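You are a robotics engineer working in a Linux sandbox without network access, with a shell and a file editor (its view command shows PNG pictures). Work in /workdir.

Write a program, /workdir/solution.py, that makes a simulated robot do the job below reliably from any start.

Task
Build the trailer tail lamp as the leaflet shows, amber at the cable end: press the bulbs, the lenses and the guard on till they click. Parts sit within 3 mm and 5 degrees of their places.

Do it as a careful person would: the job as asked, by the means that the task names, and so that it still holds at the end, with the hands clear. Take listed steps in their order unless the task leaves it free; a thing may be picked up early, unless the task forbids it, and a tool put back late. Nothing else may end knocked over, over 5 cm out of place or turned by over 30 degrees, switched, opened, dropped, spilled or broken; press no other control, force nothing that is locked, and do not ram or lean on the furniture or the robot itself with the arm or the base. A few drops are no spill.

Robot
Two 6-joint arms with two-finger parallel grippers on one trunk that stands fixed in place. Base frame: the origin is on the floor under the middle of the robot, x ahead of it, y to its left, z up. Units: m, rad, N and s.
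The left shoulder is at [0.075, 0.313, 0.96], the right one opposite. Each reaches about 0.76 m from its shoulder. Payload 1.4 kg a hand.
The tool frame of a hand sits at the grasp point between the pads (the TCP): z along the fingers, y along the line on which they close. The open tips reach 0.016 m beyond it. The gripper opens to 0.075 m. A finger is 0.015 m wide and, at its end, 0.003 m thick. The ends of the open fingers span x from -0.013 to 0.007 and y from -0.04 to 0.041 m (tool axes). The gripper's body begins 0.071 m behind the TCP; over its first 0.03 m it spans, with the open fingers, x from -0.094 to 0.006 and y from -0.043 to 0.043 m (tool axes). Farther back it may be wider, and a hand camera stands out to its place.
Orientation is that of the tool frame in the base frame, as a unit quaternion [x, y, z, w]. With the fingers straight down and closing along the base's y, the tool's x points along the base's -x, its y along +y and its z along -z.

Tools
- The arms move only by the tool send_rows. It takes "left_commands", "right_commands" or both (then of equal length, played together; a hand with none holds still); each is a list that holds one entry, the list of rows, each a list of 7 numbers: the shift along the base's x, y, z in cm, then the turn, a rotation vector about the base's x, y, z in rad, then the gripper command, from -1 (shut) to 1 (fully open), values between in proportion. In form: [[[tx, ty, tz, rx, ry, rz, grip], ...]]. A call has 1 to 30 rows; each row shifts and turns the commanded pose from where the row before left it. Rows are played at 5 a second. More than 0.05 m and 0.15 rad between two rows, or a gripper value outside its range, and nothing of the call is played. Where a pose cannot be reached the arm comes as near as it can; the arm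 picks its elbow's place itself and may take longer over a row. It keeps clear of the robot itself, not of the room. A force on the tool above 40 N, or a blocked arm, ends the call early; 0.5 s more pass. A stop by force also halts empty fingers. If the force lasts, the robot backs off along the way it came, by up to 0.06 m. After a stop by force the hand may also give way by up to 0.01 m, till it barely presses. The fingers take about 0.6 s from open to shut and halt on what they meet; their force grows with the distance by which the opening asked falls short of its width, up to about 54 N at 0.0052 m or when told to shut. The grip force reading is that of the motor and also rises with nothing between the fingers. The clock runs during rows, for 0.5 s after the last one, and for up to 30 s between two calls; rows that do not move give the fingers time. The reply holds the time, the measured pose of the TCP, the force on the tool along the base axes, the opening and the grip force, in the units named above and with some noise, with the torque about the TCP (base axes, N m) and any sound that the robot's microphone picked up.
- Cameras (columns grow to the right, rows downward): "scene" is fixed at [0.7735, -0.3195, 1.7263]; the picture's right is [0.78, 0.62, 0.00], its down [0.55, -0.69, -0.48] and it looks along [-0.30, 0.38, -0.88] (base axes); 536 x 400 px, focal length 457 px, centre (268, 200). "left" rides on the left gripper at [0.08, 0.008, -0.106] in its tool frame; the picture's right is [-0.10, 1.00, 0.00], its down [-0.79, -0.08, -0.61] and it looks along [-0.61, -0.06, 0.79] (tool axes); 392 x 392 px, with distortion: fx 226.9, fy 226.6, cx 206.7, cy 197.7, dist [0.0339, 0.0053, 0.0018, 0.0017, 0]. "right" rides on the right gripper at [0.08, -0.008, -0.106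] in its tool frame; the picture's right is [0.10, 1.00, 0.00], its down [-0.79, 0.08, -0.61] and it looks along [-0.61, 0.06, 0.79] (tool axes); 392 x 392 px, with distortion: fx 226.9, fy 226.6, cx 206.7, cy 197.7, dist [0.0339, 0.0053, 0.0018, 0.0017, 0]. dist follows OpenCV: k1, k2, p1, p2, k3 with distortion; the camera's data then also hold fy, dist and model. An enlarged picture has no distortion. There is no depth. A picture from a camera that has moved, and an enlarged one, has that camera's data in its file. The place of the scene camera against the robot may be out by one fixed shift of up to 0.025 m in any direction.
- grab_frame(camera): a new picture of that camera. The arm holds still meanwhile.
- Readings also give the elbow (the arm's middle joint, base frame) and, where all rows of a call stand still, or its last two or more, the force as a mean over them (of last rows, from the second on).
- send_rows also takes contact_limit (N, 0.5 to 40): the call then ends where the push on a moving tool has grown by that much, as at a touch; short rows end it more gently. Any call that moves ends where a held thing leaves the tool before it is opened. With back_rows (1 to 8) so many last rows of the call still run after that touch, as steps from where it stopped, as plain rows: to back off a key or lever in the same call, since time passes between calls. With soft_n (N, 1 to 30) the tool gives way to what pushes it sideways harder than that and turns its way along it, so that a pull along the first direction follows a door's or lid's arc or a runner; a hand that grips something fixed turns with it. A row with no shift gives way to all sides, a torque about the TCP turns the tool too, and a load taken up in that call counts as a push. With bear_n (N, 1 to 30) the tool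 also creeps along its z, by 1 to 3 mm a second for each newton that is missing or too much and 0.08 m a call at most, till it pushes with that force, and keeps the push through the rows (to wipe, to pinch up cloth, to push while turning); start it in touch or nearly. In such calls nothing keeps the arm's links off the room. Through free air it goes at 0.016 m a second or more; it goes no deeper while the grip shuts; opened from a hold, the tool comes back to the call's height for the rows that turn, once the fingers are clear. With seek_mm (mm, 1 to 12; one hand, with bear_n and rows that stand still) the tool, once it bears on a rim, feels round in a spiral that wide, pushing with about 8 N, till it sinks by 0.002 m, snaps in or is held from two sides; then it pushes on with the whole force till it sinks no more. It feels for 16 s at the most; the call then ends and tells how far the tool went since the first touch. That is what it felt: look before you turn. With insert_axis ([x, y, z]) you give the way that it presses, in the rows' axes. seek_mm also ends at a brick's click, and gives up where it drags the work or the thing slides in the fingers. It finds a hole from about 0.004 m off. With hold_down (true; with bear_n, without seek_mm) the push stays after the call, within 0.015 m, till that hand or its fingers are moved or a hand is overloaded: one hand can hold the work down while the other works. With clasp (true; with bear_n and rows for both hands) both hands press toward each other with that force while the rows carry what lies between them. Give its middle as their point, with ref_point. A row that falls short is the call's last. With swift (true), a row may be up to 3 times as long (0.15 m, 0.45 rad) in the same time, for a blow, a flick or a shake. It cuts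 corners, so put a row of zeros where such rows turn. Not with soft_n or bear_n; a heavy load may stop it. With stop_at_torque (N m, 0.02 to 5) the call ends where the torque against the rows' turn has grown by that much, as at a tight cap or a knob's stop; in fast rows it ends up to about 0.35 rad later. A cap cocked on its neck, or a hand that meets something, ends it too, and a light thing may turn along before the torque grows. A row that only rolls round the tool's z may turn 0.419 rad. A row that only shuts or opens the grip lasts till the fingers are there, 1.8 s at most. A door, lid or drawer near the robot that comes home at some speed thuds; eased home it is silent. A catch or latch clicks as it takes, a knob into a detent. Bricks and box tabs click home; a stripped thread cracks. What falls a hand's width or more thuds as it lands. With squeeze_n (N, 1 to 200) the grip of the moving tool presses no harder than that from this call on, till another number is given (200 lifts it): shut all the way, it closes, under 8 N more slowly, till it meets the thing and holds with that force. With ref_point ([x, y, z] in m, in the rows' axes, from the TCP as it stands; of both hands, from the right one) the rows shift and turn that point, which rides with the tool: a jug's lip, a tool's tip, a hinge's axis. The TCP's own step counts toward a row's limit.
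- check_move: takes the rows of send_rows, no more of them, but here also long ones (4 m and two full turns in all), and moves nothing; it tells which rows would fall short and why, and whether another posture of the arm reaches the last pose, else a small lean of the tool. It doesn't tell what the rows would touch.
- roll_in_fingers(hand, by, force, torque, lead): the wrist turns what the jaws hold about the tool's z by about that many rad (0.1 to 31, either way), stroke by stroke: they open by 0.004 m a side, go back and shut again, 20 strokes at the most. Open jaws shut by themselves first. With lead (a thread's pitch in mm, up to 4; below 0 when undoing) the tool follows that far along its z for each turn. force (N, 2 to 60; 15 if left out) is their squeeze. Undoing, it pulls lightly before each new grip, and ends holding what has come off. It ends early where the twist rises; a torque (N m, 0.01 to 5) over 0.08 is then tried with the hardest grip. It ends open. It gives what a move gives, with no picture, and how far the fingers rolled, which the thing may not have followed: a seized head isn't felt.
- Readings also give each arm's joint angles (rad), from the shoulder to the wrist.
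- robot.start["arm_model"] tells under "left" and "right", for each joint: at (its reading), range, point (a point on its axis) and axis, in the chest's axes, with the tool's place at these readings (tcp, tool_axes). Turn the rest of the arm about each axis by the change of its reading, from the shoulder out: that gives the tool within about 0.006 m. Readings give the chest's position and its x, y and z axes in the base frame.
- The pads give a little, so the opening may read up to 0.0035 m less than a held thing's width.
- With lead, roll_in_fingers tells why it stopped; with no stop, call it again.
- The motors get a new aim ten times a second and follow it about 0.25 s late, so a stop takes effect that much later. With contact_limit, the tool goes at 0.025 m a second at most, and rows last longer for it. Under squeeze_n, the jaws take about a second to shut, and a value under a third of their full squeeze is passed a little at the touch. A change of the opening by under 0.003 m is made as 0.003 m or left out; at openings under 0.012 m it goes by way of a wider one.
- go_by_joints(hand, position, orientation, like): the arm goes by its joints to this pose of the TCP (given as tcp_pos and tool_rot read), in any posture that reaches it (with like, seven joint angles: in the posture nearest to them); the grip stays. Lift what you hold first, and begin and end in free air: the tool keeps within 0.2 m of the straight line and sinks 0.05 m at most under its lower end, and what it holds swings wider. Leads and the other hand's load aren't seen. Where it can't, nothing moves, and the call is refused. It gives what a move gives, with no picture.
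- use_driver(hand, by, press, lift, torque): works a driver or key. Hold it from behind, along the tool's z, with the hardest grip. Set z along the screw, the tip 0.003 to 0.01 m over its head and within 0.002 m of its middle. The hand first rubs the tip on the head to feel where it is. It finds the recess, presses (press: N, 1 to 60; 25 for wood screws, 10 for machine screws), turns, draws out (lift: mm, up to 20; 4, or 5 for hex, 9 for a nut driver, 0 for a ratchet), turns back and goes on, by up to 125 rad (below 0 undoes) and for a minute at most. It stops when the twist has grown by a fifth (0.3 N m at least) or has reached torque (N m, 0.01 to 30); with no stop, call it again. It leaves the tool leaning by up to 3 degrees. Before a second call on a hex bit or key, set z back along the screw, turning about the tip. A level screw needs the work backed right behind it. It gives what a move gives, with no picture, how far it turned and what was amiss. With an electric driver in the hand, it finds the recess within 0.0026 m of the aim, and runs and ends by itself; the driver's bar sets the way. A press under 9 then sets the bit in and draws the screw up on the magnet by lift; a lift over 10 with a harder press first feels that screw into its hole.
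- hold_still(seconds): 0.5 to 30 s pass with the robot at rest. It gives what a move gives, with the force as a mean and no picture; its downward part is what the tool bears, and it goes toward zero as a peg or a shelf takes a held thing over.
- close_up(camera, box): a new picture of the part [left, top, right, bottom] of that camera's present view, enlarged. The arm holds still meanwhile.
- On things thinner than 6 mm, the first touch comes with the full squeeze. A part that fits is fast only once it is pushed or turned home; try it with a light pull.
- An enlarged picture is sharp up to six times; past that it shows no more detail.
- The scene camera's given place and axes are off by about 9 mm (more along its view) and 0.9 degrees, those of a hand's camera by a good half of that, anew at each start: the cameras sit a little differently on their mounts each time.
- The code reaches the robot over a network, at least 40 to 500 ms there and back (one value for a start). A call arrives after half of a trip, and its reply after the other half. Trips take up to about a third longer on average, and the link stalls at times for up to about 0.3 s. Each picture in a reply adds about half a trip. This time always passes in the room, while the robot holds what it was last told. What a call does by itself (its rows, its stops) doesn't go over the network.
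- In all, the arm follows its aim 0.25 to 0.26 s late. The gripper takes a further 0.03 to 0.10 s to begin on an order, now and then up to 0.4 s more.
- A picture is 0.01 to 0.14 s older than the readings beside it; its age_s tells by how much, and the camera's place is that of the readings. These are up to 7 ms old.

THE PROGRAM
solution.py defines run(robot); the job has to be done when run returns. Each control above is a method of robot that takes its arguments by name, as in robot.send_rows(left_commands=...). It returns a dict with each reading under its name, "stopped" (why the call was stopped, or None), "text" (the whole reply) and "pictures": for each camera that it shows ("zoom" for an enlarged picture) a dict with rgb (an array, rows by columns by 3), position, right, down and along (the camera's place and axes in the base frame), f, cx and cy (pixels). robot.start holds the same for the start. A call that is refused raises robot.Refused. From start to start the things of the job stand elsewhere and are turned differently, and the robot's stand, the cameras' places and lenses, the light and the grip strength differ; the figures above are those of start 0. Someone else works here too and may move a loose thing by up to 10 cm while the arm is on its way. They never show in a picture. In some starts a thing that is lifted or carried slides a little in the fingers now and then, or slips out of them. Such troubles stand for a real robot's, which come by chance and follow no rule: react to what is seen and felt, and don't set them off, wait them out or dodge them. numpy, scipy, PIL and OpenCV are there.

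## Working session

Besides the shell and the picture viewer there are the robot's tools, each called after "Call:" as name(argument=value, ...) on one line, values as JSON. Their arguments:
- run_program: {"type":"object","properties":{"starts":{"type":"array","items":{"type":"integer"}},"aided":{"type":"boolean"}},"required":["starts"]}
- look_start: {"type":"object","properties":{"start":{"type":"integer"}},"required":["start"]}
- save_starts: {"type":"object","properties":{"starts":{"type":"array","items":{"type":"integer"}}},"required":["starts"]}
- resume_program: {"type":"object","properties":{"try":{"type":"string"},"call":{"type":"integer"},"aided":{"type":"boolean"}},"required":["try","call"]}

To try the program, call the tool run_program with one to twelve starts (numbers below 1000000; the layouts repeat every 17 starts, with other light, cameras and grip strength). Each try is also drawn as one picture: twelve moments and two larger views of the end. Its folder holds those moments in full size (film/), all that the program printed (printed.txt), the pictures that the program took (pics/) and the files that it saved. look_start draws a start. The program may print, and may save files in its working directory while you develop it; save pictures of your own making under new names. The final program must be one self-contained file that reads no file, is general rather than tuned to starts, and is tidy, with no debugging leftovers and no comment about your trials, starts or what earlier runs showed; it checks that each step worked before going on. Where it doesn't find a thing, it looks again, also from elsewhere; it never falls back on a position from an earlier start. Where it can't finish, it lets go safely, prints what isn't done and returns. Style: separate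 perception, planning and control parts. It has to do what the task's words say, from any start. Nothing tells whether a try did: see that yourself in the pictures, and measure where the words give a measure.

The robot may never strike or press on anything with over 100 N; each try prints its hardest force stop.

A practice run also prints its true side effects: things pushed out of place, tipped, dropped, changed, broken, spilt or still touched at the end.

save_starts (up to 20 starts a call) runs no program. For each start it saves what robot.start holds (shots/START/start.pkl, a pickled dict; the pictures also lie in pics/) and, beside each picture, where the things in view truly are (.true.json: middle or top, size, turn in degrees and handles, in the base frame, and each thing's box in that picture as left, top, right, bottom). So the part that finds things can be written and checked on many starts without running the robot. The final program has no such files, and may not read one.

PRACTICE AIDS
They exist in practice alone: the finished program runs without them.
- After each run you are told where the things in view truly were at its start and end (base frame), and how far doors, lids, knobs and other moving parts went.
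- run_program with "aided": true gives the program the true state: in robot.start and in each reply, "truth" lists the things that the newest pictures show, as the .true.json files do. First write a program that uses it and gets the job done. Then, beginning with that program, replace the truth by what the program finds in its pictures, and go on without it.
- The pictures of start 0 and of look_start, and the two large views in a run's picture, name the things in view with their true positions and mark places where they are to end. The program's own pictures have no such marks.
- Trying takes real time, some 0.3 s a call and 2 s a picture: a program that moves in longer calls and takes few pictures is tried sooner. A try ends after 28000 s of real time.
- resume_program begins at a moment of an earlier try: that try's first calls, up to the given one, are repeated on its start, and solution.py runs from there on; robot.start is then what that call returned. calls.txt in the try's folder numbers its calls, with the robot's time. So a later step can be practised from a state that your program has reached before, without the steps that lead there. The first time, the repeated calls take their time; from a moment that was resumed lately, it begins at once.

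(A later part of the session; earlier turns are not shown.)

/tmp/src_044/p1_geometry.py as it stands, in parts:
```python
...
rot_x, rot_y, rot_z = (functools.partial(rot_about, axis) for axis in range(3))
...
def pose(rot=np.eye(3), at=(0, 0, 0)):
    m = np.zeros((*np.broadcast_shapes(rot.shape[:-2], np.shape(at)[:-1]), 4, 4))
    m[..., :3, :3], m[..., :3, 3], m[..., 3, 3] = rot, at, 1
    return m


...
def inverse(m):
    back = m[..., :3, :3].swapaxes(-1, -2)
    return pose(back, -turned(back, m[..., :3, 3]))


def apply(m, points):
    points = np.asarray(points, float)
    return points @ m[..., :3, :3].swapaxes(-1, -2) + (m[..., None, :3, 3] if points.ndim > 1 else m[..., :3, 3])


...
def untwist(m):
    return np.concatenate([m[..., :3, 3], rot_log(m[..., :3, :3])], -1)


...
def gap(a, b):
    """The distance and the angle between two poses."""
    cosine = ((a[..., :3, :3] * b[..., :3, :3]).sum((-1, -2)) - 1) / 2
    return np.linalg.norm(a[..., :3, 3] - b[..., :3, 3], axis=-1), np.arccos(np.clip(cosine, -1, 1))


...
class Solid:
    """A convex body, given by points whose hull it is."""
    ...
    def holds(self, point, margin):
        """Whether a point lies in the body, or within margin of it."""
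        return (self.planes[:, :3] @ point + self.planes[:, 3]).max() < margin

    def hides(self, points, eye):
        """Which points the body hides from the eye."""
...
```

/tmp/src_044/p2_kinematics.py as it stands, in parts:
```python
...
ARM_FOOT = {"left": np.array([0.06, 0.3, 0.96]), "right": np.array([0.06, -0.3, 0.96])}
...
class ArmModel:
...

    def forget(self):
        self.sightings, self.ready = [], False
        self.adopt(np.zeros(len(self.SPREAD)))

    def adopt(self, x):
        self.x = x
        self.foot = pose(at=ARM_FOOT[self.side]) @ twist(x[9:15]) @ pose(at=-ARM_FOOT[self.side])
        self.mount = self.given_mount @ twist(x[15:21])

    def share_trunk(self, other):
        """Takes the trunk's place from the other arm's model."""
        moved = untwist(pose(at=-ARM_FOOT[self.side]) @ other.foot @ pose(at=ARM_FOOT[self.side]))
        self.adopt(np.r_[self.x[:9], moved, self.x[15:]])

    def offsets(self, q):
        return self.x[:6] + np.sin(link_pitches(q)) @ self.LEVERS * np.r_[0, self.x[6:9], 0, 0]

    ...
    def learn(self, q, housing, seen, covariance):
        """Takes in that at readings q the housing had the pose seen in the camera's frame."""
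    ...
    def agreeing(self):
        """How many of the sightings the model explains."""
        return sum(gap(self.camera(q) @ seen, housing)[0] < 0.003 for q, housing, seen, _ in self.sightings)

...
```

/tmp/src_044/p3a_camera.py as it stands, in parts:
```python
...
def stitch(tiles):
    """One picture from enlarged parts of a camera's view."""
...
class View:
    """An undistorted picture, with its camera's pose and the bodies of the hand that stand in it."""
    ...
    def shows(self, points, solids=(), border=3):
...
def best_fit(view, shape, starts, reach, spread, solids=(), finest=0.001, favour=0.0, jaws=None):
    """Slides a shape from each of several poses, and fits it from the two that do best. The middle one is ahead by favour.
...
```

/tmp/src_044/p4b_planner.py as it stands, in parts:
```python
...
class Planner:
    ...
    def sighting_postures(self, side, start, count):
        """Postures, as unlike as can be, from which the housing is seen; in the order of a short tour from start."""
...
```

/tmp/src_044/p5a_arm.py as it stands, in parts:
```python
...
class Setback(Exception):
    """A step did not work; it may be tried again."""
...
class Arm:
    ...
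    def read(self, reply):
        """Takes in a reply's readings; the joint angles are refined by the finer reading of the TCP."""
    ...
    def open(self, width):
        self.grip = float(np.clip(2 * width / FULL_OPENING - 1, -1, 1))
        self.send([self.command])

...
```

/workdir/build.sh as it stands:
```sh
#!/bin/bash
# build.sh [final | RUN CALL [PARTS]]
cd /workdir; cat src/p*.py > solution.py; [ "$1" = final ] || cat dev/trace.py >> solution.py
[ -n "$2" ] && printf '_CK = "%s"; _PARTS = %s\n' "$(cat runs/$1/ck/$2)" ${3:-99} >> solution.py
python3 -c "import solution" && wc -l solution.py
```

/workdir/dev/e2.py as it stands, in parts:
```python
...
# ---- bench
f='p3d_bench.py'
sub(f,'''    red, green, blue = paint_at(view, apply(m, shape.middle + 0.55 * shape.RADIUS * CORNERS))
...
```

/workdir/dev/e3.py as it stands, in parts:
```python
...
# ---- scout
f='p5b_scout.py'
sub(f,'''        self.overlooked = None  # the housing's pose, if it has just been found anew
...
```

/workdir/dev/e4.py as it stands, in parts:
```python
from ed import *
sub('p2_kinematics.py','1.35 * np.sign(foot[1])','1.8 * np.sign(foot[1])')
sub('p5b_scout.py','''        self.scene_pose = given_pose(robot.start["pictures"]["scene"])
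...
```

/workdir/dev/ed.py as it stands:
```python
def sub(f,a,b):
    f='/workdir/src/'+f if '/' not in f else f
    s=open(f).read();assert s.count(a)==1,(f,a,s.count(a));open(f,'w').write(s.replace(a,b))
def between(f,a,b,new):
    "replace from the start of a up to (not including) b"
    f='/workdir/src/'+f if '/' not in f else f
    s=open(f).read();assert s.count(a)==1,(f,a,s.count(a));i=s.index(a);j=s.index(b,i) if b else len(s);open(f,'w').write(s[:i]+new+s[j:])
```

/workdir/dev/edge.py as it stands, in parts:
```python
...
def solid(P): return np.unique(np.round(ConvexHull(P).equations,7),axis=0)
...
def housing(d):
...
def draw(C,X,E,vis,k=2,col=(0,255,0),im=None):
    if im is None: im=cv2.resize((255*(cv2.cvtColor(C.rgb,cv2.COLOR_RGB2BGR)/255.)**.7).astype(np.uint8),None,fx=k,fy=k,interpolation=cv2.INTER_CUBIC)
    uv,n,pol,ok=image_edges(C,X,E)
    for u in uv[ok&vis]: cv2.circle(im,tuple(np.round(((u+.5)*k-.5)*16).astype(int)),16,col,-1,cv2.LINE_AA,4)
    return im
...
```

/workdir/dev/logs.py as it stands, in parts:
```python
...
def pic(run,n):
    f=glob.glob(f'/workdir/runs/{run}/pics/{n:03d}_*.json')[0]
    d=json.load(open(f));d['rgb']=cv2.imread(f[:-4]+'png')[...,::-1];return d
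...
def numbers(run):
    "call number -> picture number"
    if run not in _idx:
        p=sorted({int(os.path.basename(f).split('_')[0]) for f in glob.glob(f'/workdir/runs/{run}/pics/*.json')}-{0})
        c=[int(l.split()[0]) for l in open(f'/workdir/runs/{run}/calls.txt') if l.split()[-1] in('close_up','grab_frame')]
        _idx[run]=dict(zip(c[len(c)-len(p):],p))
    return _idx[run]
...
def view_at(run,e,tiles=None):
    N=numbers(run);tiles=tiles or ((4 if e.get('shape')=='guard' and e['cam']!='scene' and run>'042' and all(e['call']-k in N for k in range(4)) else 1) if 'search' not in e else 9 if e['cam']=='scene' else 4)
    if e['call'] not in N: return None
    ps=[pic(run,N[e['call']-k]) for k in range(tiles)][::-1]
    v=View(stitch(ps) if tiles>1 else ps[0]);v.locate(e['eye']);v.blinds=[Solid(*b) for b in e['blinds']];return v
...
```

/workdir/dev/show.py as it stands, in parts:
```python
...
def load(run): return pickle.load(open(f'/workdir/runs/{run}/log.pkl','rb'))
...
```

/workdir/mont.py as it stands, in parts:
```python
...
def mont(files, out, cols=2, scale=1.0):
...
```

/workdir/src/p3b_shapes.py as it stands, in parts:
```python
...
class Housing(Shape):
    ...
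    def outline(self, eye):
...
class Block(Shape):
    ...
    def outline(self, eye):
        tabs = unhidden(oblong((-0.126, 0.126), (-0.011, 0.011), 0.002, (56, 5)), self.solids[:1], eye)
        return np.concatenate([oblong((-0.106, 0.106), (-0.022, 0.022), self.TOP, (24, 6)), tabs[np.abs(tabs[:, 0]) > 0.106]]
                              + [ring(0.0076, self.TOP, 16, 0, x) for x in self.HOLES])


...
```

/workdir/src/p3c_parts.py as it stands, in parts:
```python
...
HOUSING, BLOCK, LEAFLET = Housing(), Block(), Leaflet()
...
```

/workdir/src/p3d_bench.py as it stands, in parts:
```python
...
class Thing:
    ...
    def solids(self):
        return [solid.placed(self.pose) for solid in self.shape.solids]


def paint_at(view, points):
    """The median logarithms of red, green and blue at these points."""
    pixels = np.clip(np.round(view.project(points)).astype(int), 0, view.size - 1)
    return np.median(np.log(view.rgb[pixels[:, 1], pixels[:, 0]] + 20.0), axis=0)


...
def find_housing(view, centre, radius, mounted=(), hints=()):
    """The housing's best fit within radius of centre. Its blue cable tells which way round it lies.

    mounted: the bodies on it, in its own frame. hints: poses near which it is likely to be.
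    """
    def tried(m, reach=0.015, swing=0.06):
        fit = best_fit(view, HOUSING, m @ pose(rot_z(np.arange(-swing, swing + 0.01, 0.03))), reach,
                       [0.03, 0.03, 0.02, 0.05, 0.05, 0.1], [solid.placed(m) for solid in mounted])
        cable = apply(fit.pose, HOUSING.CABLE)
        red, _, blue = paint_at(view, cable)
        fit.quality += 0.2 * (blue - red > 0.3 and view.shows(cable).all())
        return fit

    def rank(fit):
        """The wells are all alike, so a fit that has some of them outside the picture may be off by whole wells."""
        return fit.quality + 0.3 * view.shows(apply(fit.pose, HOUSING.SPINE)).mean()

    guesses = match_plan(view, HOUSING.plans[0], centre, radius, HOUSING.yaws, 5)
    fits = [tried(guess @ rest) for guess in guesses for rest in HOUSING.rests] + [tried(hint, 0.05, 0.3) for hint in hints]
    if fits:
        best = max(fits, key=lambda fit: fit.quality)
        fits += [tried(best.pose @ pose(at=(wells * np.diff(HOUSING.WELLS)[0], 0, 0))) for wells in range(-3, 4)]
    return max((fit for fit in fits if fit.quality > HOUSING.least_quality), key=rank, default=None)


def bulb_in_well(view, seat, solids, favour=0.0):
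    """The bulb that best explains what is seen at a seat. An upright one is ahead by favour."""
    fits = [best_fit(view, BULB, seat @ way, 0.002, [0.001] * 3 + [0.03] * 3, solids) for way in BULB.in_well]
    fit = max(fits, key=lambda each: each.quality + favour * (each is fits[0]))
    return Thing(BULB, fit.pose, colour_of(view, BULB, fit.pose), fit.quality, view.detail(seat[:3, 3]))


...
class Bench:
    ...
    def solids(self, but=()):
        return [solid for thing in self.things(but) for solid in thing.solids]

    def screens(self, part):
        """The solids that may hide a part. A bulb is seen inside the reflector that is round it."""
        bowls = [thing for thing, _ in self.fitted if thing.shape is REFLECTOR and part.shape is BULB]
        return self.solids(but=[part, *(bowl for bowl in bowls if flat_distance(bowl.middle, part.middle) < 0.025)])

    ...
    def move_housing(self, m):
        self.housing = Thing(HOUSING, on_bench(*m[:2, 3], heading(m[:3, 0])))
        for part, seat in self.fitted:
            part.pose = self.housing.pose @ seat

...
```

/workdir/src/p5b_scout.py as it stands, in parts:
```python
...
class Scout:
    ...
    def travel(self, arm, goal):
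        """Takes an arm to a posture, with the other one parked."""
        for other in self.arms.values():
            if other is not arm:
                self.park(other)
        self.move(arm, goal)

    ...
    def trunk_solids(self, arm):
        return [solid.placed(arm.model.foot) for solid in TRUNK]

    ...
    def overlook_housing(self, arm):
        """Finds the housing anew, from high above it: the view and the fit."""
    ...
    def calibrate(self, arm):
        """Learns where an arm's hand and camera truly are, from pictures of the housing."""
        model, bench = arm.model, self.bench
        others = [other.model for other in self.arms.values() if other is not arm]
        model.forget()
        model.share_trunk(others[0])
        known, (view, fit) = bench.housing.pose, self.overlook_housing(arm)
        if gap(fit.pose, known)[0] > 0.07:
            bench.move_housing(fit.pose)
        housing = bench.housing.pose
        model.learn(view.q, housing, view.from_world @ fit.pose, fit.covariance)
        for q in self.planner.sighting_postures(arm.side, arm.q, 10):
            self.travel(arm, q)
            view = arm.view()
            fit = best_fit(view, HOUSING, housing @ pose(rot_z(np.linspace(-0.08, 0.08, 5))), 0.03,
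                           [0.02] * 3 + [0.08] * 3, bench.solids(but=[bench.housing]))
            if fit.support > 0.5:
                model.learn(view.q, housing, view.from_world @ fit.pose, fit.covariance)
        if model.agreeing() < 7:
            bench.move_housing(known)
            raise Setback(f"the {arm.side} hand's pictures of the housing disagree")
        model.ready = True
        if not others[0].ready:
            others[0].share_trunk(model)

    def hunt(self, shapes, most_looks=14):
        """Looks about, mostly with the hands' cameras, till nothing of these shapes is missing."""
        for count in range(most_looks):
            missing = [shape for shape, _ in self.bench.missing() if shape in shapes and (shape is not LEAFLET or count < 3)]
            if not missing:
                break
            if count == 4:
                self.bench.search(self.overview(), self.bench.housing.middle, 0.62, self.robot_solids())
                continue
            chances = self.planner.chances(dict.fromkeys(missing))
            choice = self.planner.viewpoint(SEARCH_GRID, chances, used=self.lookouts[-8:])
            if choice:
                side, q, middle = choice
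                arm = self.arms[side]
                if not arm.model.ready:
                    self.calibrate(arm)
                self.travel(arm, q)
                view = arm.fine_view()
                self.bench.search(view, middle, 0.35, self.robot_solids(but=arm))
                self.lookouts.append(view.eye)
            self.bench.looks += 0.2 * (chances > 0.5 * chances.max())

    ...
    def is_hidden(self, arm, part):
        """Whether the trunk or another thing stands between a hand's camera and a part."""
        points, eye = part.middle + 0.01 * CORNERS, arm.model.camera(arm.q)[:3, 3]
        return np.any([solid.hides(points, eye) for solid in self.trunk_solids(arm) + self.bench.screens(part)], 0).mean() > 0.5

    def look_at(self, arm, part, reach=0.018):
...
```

```bash
cd /workdir/dev && export OMP_NUM_THREADS=1 && sed -n '/^class Housing/,/^class Block/p' ../src/p3b_shapes.py && python3 - <<'E'
from logs import *
run='045_start93';N=numbers(run);v=View(stitch([pic(run,N[48-k]) for k in range(4)][::-1]))
L=load(run);e=[e for e in L if e['call']==50][0];v.blinds=[Solid(*b) for b in e['blinds']]
H=e['things'][0][1];f=find_housing(v,H[:3,3],.2,(),[H]);ims=[]
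for w in (0,-1,1):
    g=best_fit(v,HOUSING,[f.pose@pose(at=(.068*w,0,0))],.015,[0.03, 0.03, 0.02, 0.05, 0.05, 0.1]);c=apply(g.pose,HOUSING.CABLE)
    print(w,g.support,g.quality,v.shows(apply(g.pose,HOUSING.SPINE)).mean(),paint_at(v,c),v.shows(c).all());ims.append(draw(v,HOUSING,g.pose,1))
mont(ims[:2],'/workdir/v/a.png',2,.8)
E
```

```text
class Housing(Shape):
    """Its origin is on the bench under the plate's middle; x runs away from the cable."""
    name, middle, size = "housing", (0, 0, 0.02), 0.2
    WELLS = (-0.102, -0.034, 0.034, 0.102)
    FLOOR, SOCKET_TOP, RIM, BULB_SEAT = 0.020, 0.032, 0.034, 0.046
    CABLE = [*itertools.product((-0.195, -0.19, -0.185), (-0.0035, -0.002, 0, 0.002, 0.0035), [0.011])]
    SPINE = [(x, 0, 0.02) for x in np.linspace(-0.2, 0.16, 7)]
    map, contrast, least_quality = "grey", 0.03, 0.7
    yaws, rests = circle(72), (pose(), pose(rot_z(np.pi)))
    solids = ([Solid.box((-0.16, 0.16), (-0.047, 0.047), (0, 0.0195)),
               Solid.box((-0.2, -0.16), (-0.008, 0.008), (0, 0.018))]
              + [Solid.round([(0.0322, 0), (0.0322, 0.0335)], x) for x in WELLS]
              + [Solid.box((s * 0.1384, s * 0.1536), (-0.027, 0.027), (0, 0.0315)) for s in (-1, 1)])
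    plans = [Plan((0.19, 0.065), 0.024, 0.004,
                  [((-0.16, 0.16), (-0.047, 0.047), BLACK)]
                  + [((x - 0.022, x + 0.022), (-0.043, -0.034), PAPER) for x in WELLS]
                  + [((x - 0.009, x + 0.009), (-0.009, 0.009), METAL) for x in WELLS])]

    def outline(self, eye):
        labels = [oblong((x - 0.022, x + 0.022), (-0.043, -0.034), 0.0201, (10, 4), -1) for x in self.WELLS]
        plate = oblong((-0.16, 0.16), (-0.047, 0.047), 0.016, (40, 10), 1)
        towards = unit(eye - plate[:, :3])
        side_on = (towards * plate[:, 6:9]).sum(1)
        plate[side_on > 0, 2] = 0.003
        plate = plate[(side_on > -0.9 * towards[:, 2]) & (side_on < 0)]
        top = oblong((-0.156, 0.156), (-0.043, 0.043), self.FLOOR, (30, 8), 1)
        towards = unit(eye - top[:, :3])
        top = top[(towards * top[:, 6:9]).sum(1) < -1.1 * towards[:, 2]]
        low = unhidden(np.concatenate(labels + [plate, top]), self.solids[2:], eye)
        sockets = [np.r_[ring(0.011, self.SOCKET_TOP, 24, -1, x), ring(0.0078, 0.0313, 16, 1, x)] for x in self.WELLS]
        rims = [np.r_[facing(ring(0.0322, self.RIM, 28, -1, x), eye, -0.1), facing(ring(0.0287, self.RIM, 28, 1, x), eye, -0.1)]
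                for x in self.WELLS]
        return np.concatenate([low] + rims + sockets)


class Block(Shape):
0 0.8987341772151899 0.913581142308288 0.5714285714285714 [4.7005 4.585  4.4886] True
-1 0.8895522388059701 0.9035411985463666 0.5714285714285714 [4.382  4.6634 5.118 ] False
1 0.900709219858156 0.6189011052837025 0.42857142857142855 [4.1109 4.0431 3.989 ] True
```

View /workdir/v/a.png

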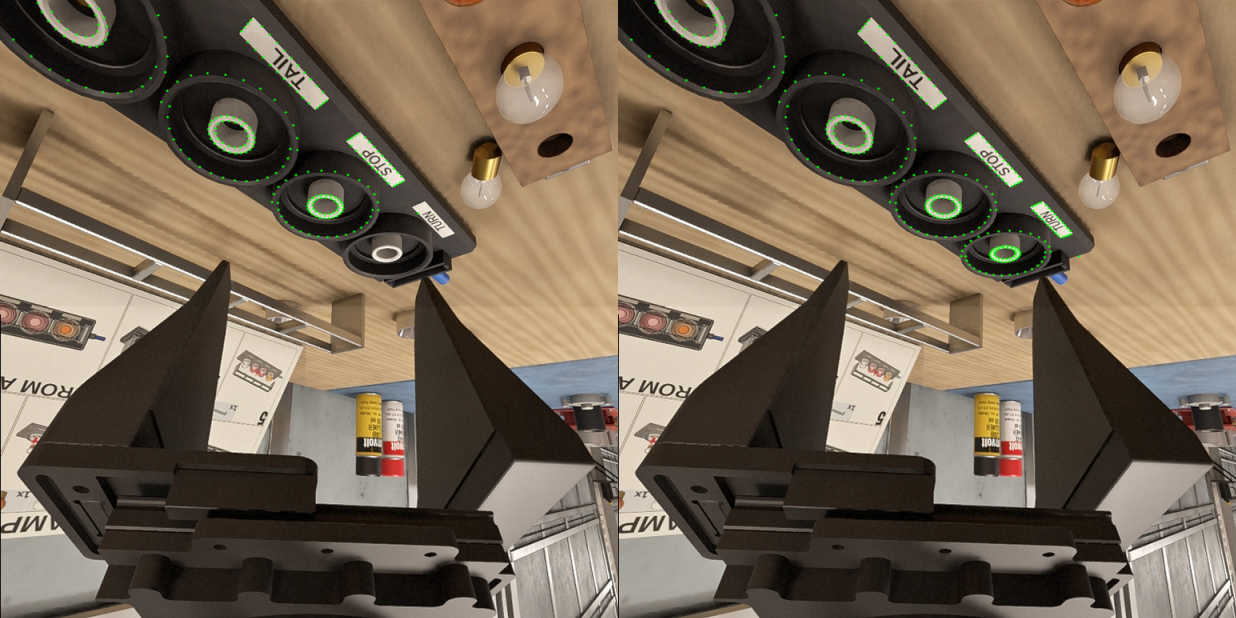

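```bash
cd /workdir/dev && export OMP_NUM_THREADS=1 && cp -r ../src /tmp/src_045 && cat > e.py <<'E'
from ed import *
f='p3d_bench.py'
between(f,'        return fit.quality + 0.3 * view.shows(apply(fit.pose, HOUSING.SPINE))','\n    guesses = match_plan','''        outline = apply(fit.pose, HOUSING.outline(apply(inverse(fit.pose), view.eye))[:, :3])
        return fit.quality + 0.5 * view.shows(outline).mean() + 0.05 * any(gap(fit.pose, hint)[0] < 0.01 for hint in hints)
''')
sub(f,"pose(at=(wells * np.diff(HOUSING.WELLS)[0], 0, 0))","pose(at=(wells * HOUSING.PITCH, 0, 0))")
sub('p3b_shapes.py',"    WELLS = (-0.102, -0.034, 0.034, 0.102)\n","    WELLS, PITCH = (-0.102, -0.034, 0.034, 0.102), 0.068\n")
sub(f,'def bulb_in_well(','''def count_wells(views, fits):
    """The housing's fits in several views, all shifted by that number of whole wells which suits the views best."""
    def shifted_fits(wells):
        return [best_fit(view, HOUSING, [fit.pose @ pose(at=(wells * HOUSING.PITCH, 0, 0))], 0.004, [0.02] * 3 + [0.08] * 3)
                for view, fit in zip(views, fits)]

    return max([fits, *map(shifted_fits, (-2, -1, 1, 2))], key=lambda each: sum(fit.quality for fit in each))


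def bulb_in_well(''')
f='p5b_scout.py'
between(f,'        model, bench = arm.model, self.bench\n','    def hunt(','''        def learn(view, fit):
            if fit.support > 0.5:
                model.learn(view.q, bench.housing.pose, view.from_world @ fit.pose, fit.covariance)
            return view, fit

        model, bench = arm.model, self.bench
        other = next(each.model for each in self.arms.values() if each is not arm)
        model.forget(other)
        known, (view, fit) = bench.housing.pose, self.overlook_housing(arm)
        if gap(fit.pose, known)[0] > 0.07:
            bench.move_housing(fit.pose)
        sightings, starts = [learn(view, fit)], bench.housing.pose @ pose(rot_z(np.linspace(-0.08, 0.08, 5)))
        for q in self.planner.sighting_postures(arm.side, arm.q, 10):
            self.travel(arm, q)
            view = arm.view()
            fit = best_fit(view, HOUSING, starts, 0.03, [0.02] * 3 + [0.08] * 3, bench.solids(but=[bench.housing]))
            sightings.append(learn(view, fit))
        views, fits = zip(*sightings)
        counted = count_wells(views, fits)
        if counted is not fits:
            model.forget(other)
            bench.move_housing(counted[0].pose if gap(counted[0].pose, known)[0] > 0.07 else known)
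            for view, fit in zip(views, counted):
                learn(view, fit)
        if model.agreeing() < 7:
            bench.move_housing(known)
            raise Setback(f"the {arm.side} hand's pictures of the housing disagree")
        model.ready = True
        if not other.ready:
            other.forget(model)

''')
sub(f,'''        return np.any([solid.hides(points, eye) for solid in self.trunk_solids(arm) + self.bench.screens(part)], 0).mean() > 0.5
''','''        solids = [solid for solid in self.trunk_solids(arm) + self.bench.screens(part) if not solid.holds(part.middle, 0.003)]
        return np.any([solid.hides(points, eye) for solid in solids], 0).mean() > 0.5
''')
f='p2_kinematics.py'
between(f,'    def forget(self):','    def adopt(','''    def forget(self, other=None):
        """Starts afresh; with the trunk's place as the other arm's model has it, if that is given."""
        self.sightings, self.ready, x = [], False, np.zeros(len(self.SPREAD))
        if other:
            x[9:15] = untwist(pose(at=-ARM_FOOT[self.side]) @ other.foot @ pose(at=ARM_FOOT[self.side]))
        self.adopt(x)

''')
between(f,'    def share_trunk(','    def offsets(','')
E
python3 e.py; grep -n share_trunk ../src/*.py; cat > hc.py <<'E'
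from logs import *
import re
for d in sorted(glob.glob('/workdir/runs/04[45]_start*'))+sorted(glob.glob('/workdir/runs/038_start7[59]')):
    run=os.path.basename(d);L=load(run);N=numbers(run);T=open(d+'/trace.txt').read();out=[]
    for a,b in re.findall(r'CALIBRATE \w+\n(?:.*None.*\n)* *(\d+) +find_housing \((?:.*\n)+? *(\d+) +model',T):
        es=[e for e in L if int(a)<e['call']<=int(b) and e.get('shape')=='housing'];vs=[view_at(run,e) for e in es]
        sc=[np.mean([best_fit(v,HOUSING,[e['fit']@pose(at=(w*.068,0,0))],.004,[.02]*3+[.08]*3).quality for v,e in zip(vs,es)]) for w in(-1,1)]
        v=View(stitch([pic(run,N[int(a)-k]) for k in range(4)][::-1]));v.blinds=vs[0].blinds;H=es[0]['things'][0][1];f=find_housing(v,H[:3,3],.2,(),[H])
        ref=vs[0].given@vs[0].from_world@es[0]['fit']
        out.append('%.2f vs %.2f %.2f first %s'%(np.mean([e['quality'] for e in es]),*sc,f and int(1000*(inverse(ref)@f.pose)[0,3])))
    print(run[-2:],*out,sep=' | ',flush=True)
E
time python3 hc.py
```

```text
80 | 0.72 vs 0.61 0.59 first 8 | 0.78 vs 0.69 0.65 first 3
81 | 0.82 vs 0.66 0.69 first 31 | 0.74 vs 0.62 0.59 first -5
82 | 0.73 vs 0.62 0.57 first 8 | 0.84 vs 0.70 0.71 first 2
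83 | 0.85 vs 0.68 0.70 first 2 | 0.78 vs 0.68 0.65 first -1
84 | 0.84 vs 0.71 0.70 first 0 | 0.86 vs 0.74 0.71 first 1
85 | 0.86 vs 0.71 0.69 first 9 | 0.85 vs 0.74 0.68 first -4
86 | 0.84 vs 0.71 0.70 first -24 | 0.81 vs 0.69 0.63 first -2
87 | 0.79 vs 0.70 0.64 first -2 | 0.79 vs 0.69 0.71 first -5
88 | 0.82 vs 0.70 0.71 first 5 | 0.72 vs 0.62 0.56 first 0
89 | 0.81 vs 0.70 0.68 first 6 | 0.77 vs 0.67 0.60 first 1
90 | 0.77 vs 0.65 0.66 first -28 | 0.78 vs 0.69 0.59 first 0
91 | 0.82 vs 0.69 0.69 first -7 | 0.82 vs 0.70 0.64 first 0
92 | 0.85 vs 0.73 0.71 first -5 | 0.79 vs 0.72 0.61 first 0
93 | 0.78 vs 0.69 0.63 first 5 | 0.60 vs 0.78 0.46 first -67
94 | 0.83 vs 0.69 0.68 first 1 | 0.83 vs 0.70 0.65 first 0
95 | 0.80 vs 0.69 0.68 first -6 | 0.82 vs 0.71 0.65 first -1
96 | 0.84 vs 0.73 0.70 first 10 | 0.75 vs 0.66 0.58 first 3
97 | 0.75 vs 0.62 0.62 first -3 | 0.80 vs 0.71 0.66 first -8
98 | 0.78 vs 0.65 0.61 first 14 | 0.83 vs 0.70 0.68 first -2
99 | 0.80 vs 0.68 0.63 first 2 | 0.86 vs 0.72 0.73 first 1
75 | 0.64 vs 0.81 0.50 first -73 | 0.81 vs 0.72 0.63 first -2
79 | 0.82 vs 0.71 0.68 first 6 | 0.71 vs 0.64 0.55 first -2
real	1m52.726s
user	1m52.552s
sys	0m0.580s
```

```bash
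cd /workdir && ./build.sh && wc -l src/*.py solution.py && python -c "import ast;ast.parse(open('solution.py').read())" && ls
```

```text
2540 solution.py
    17 src/p0_head.py
   148 src/p1_geometry.py
   121 src/p2_kinematics.py
   308 src/p3a_camera.py
   166 src/p3b_shapes.py
   113 src/p3c_parts.py
   259 src/p3d_bench.py
   172 src/p4a_room.py
   344 src/p4b_planner.py
   211 src/p5a_arm.py
   223 src/p5b_scout.py
   301 src/p5c_fitter.py
    39 src/p6_job.py
  2540 solution.py
  4962 total
__pycache__
build.sh
dev
mont.py
pics
runs
shots
solution.py
src
src_old
start0
v
```

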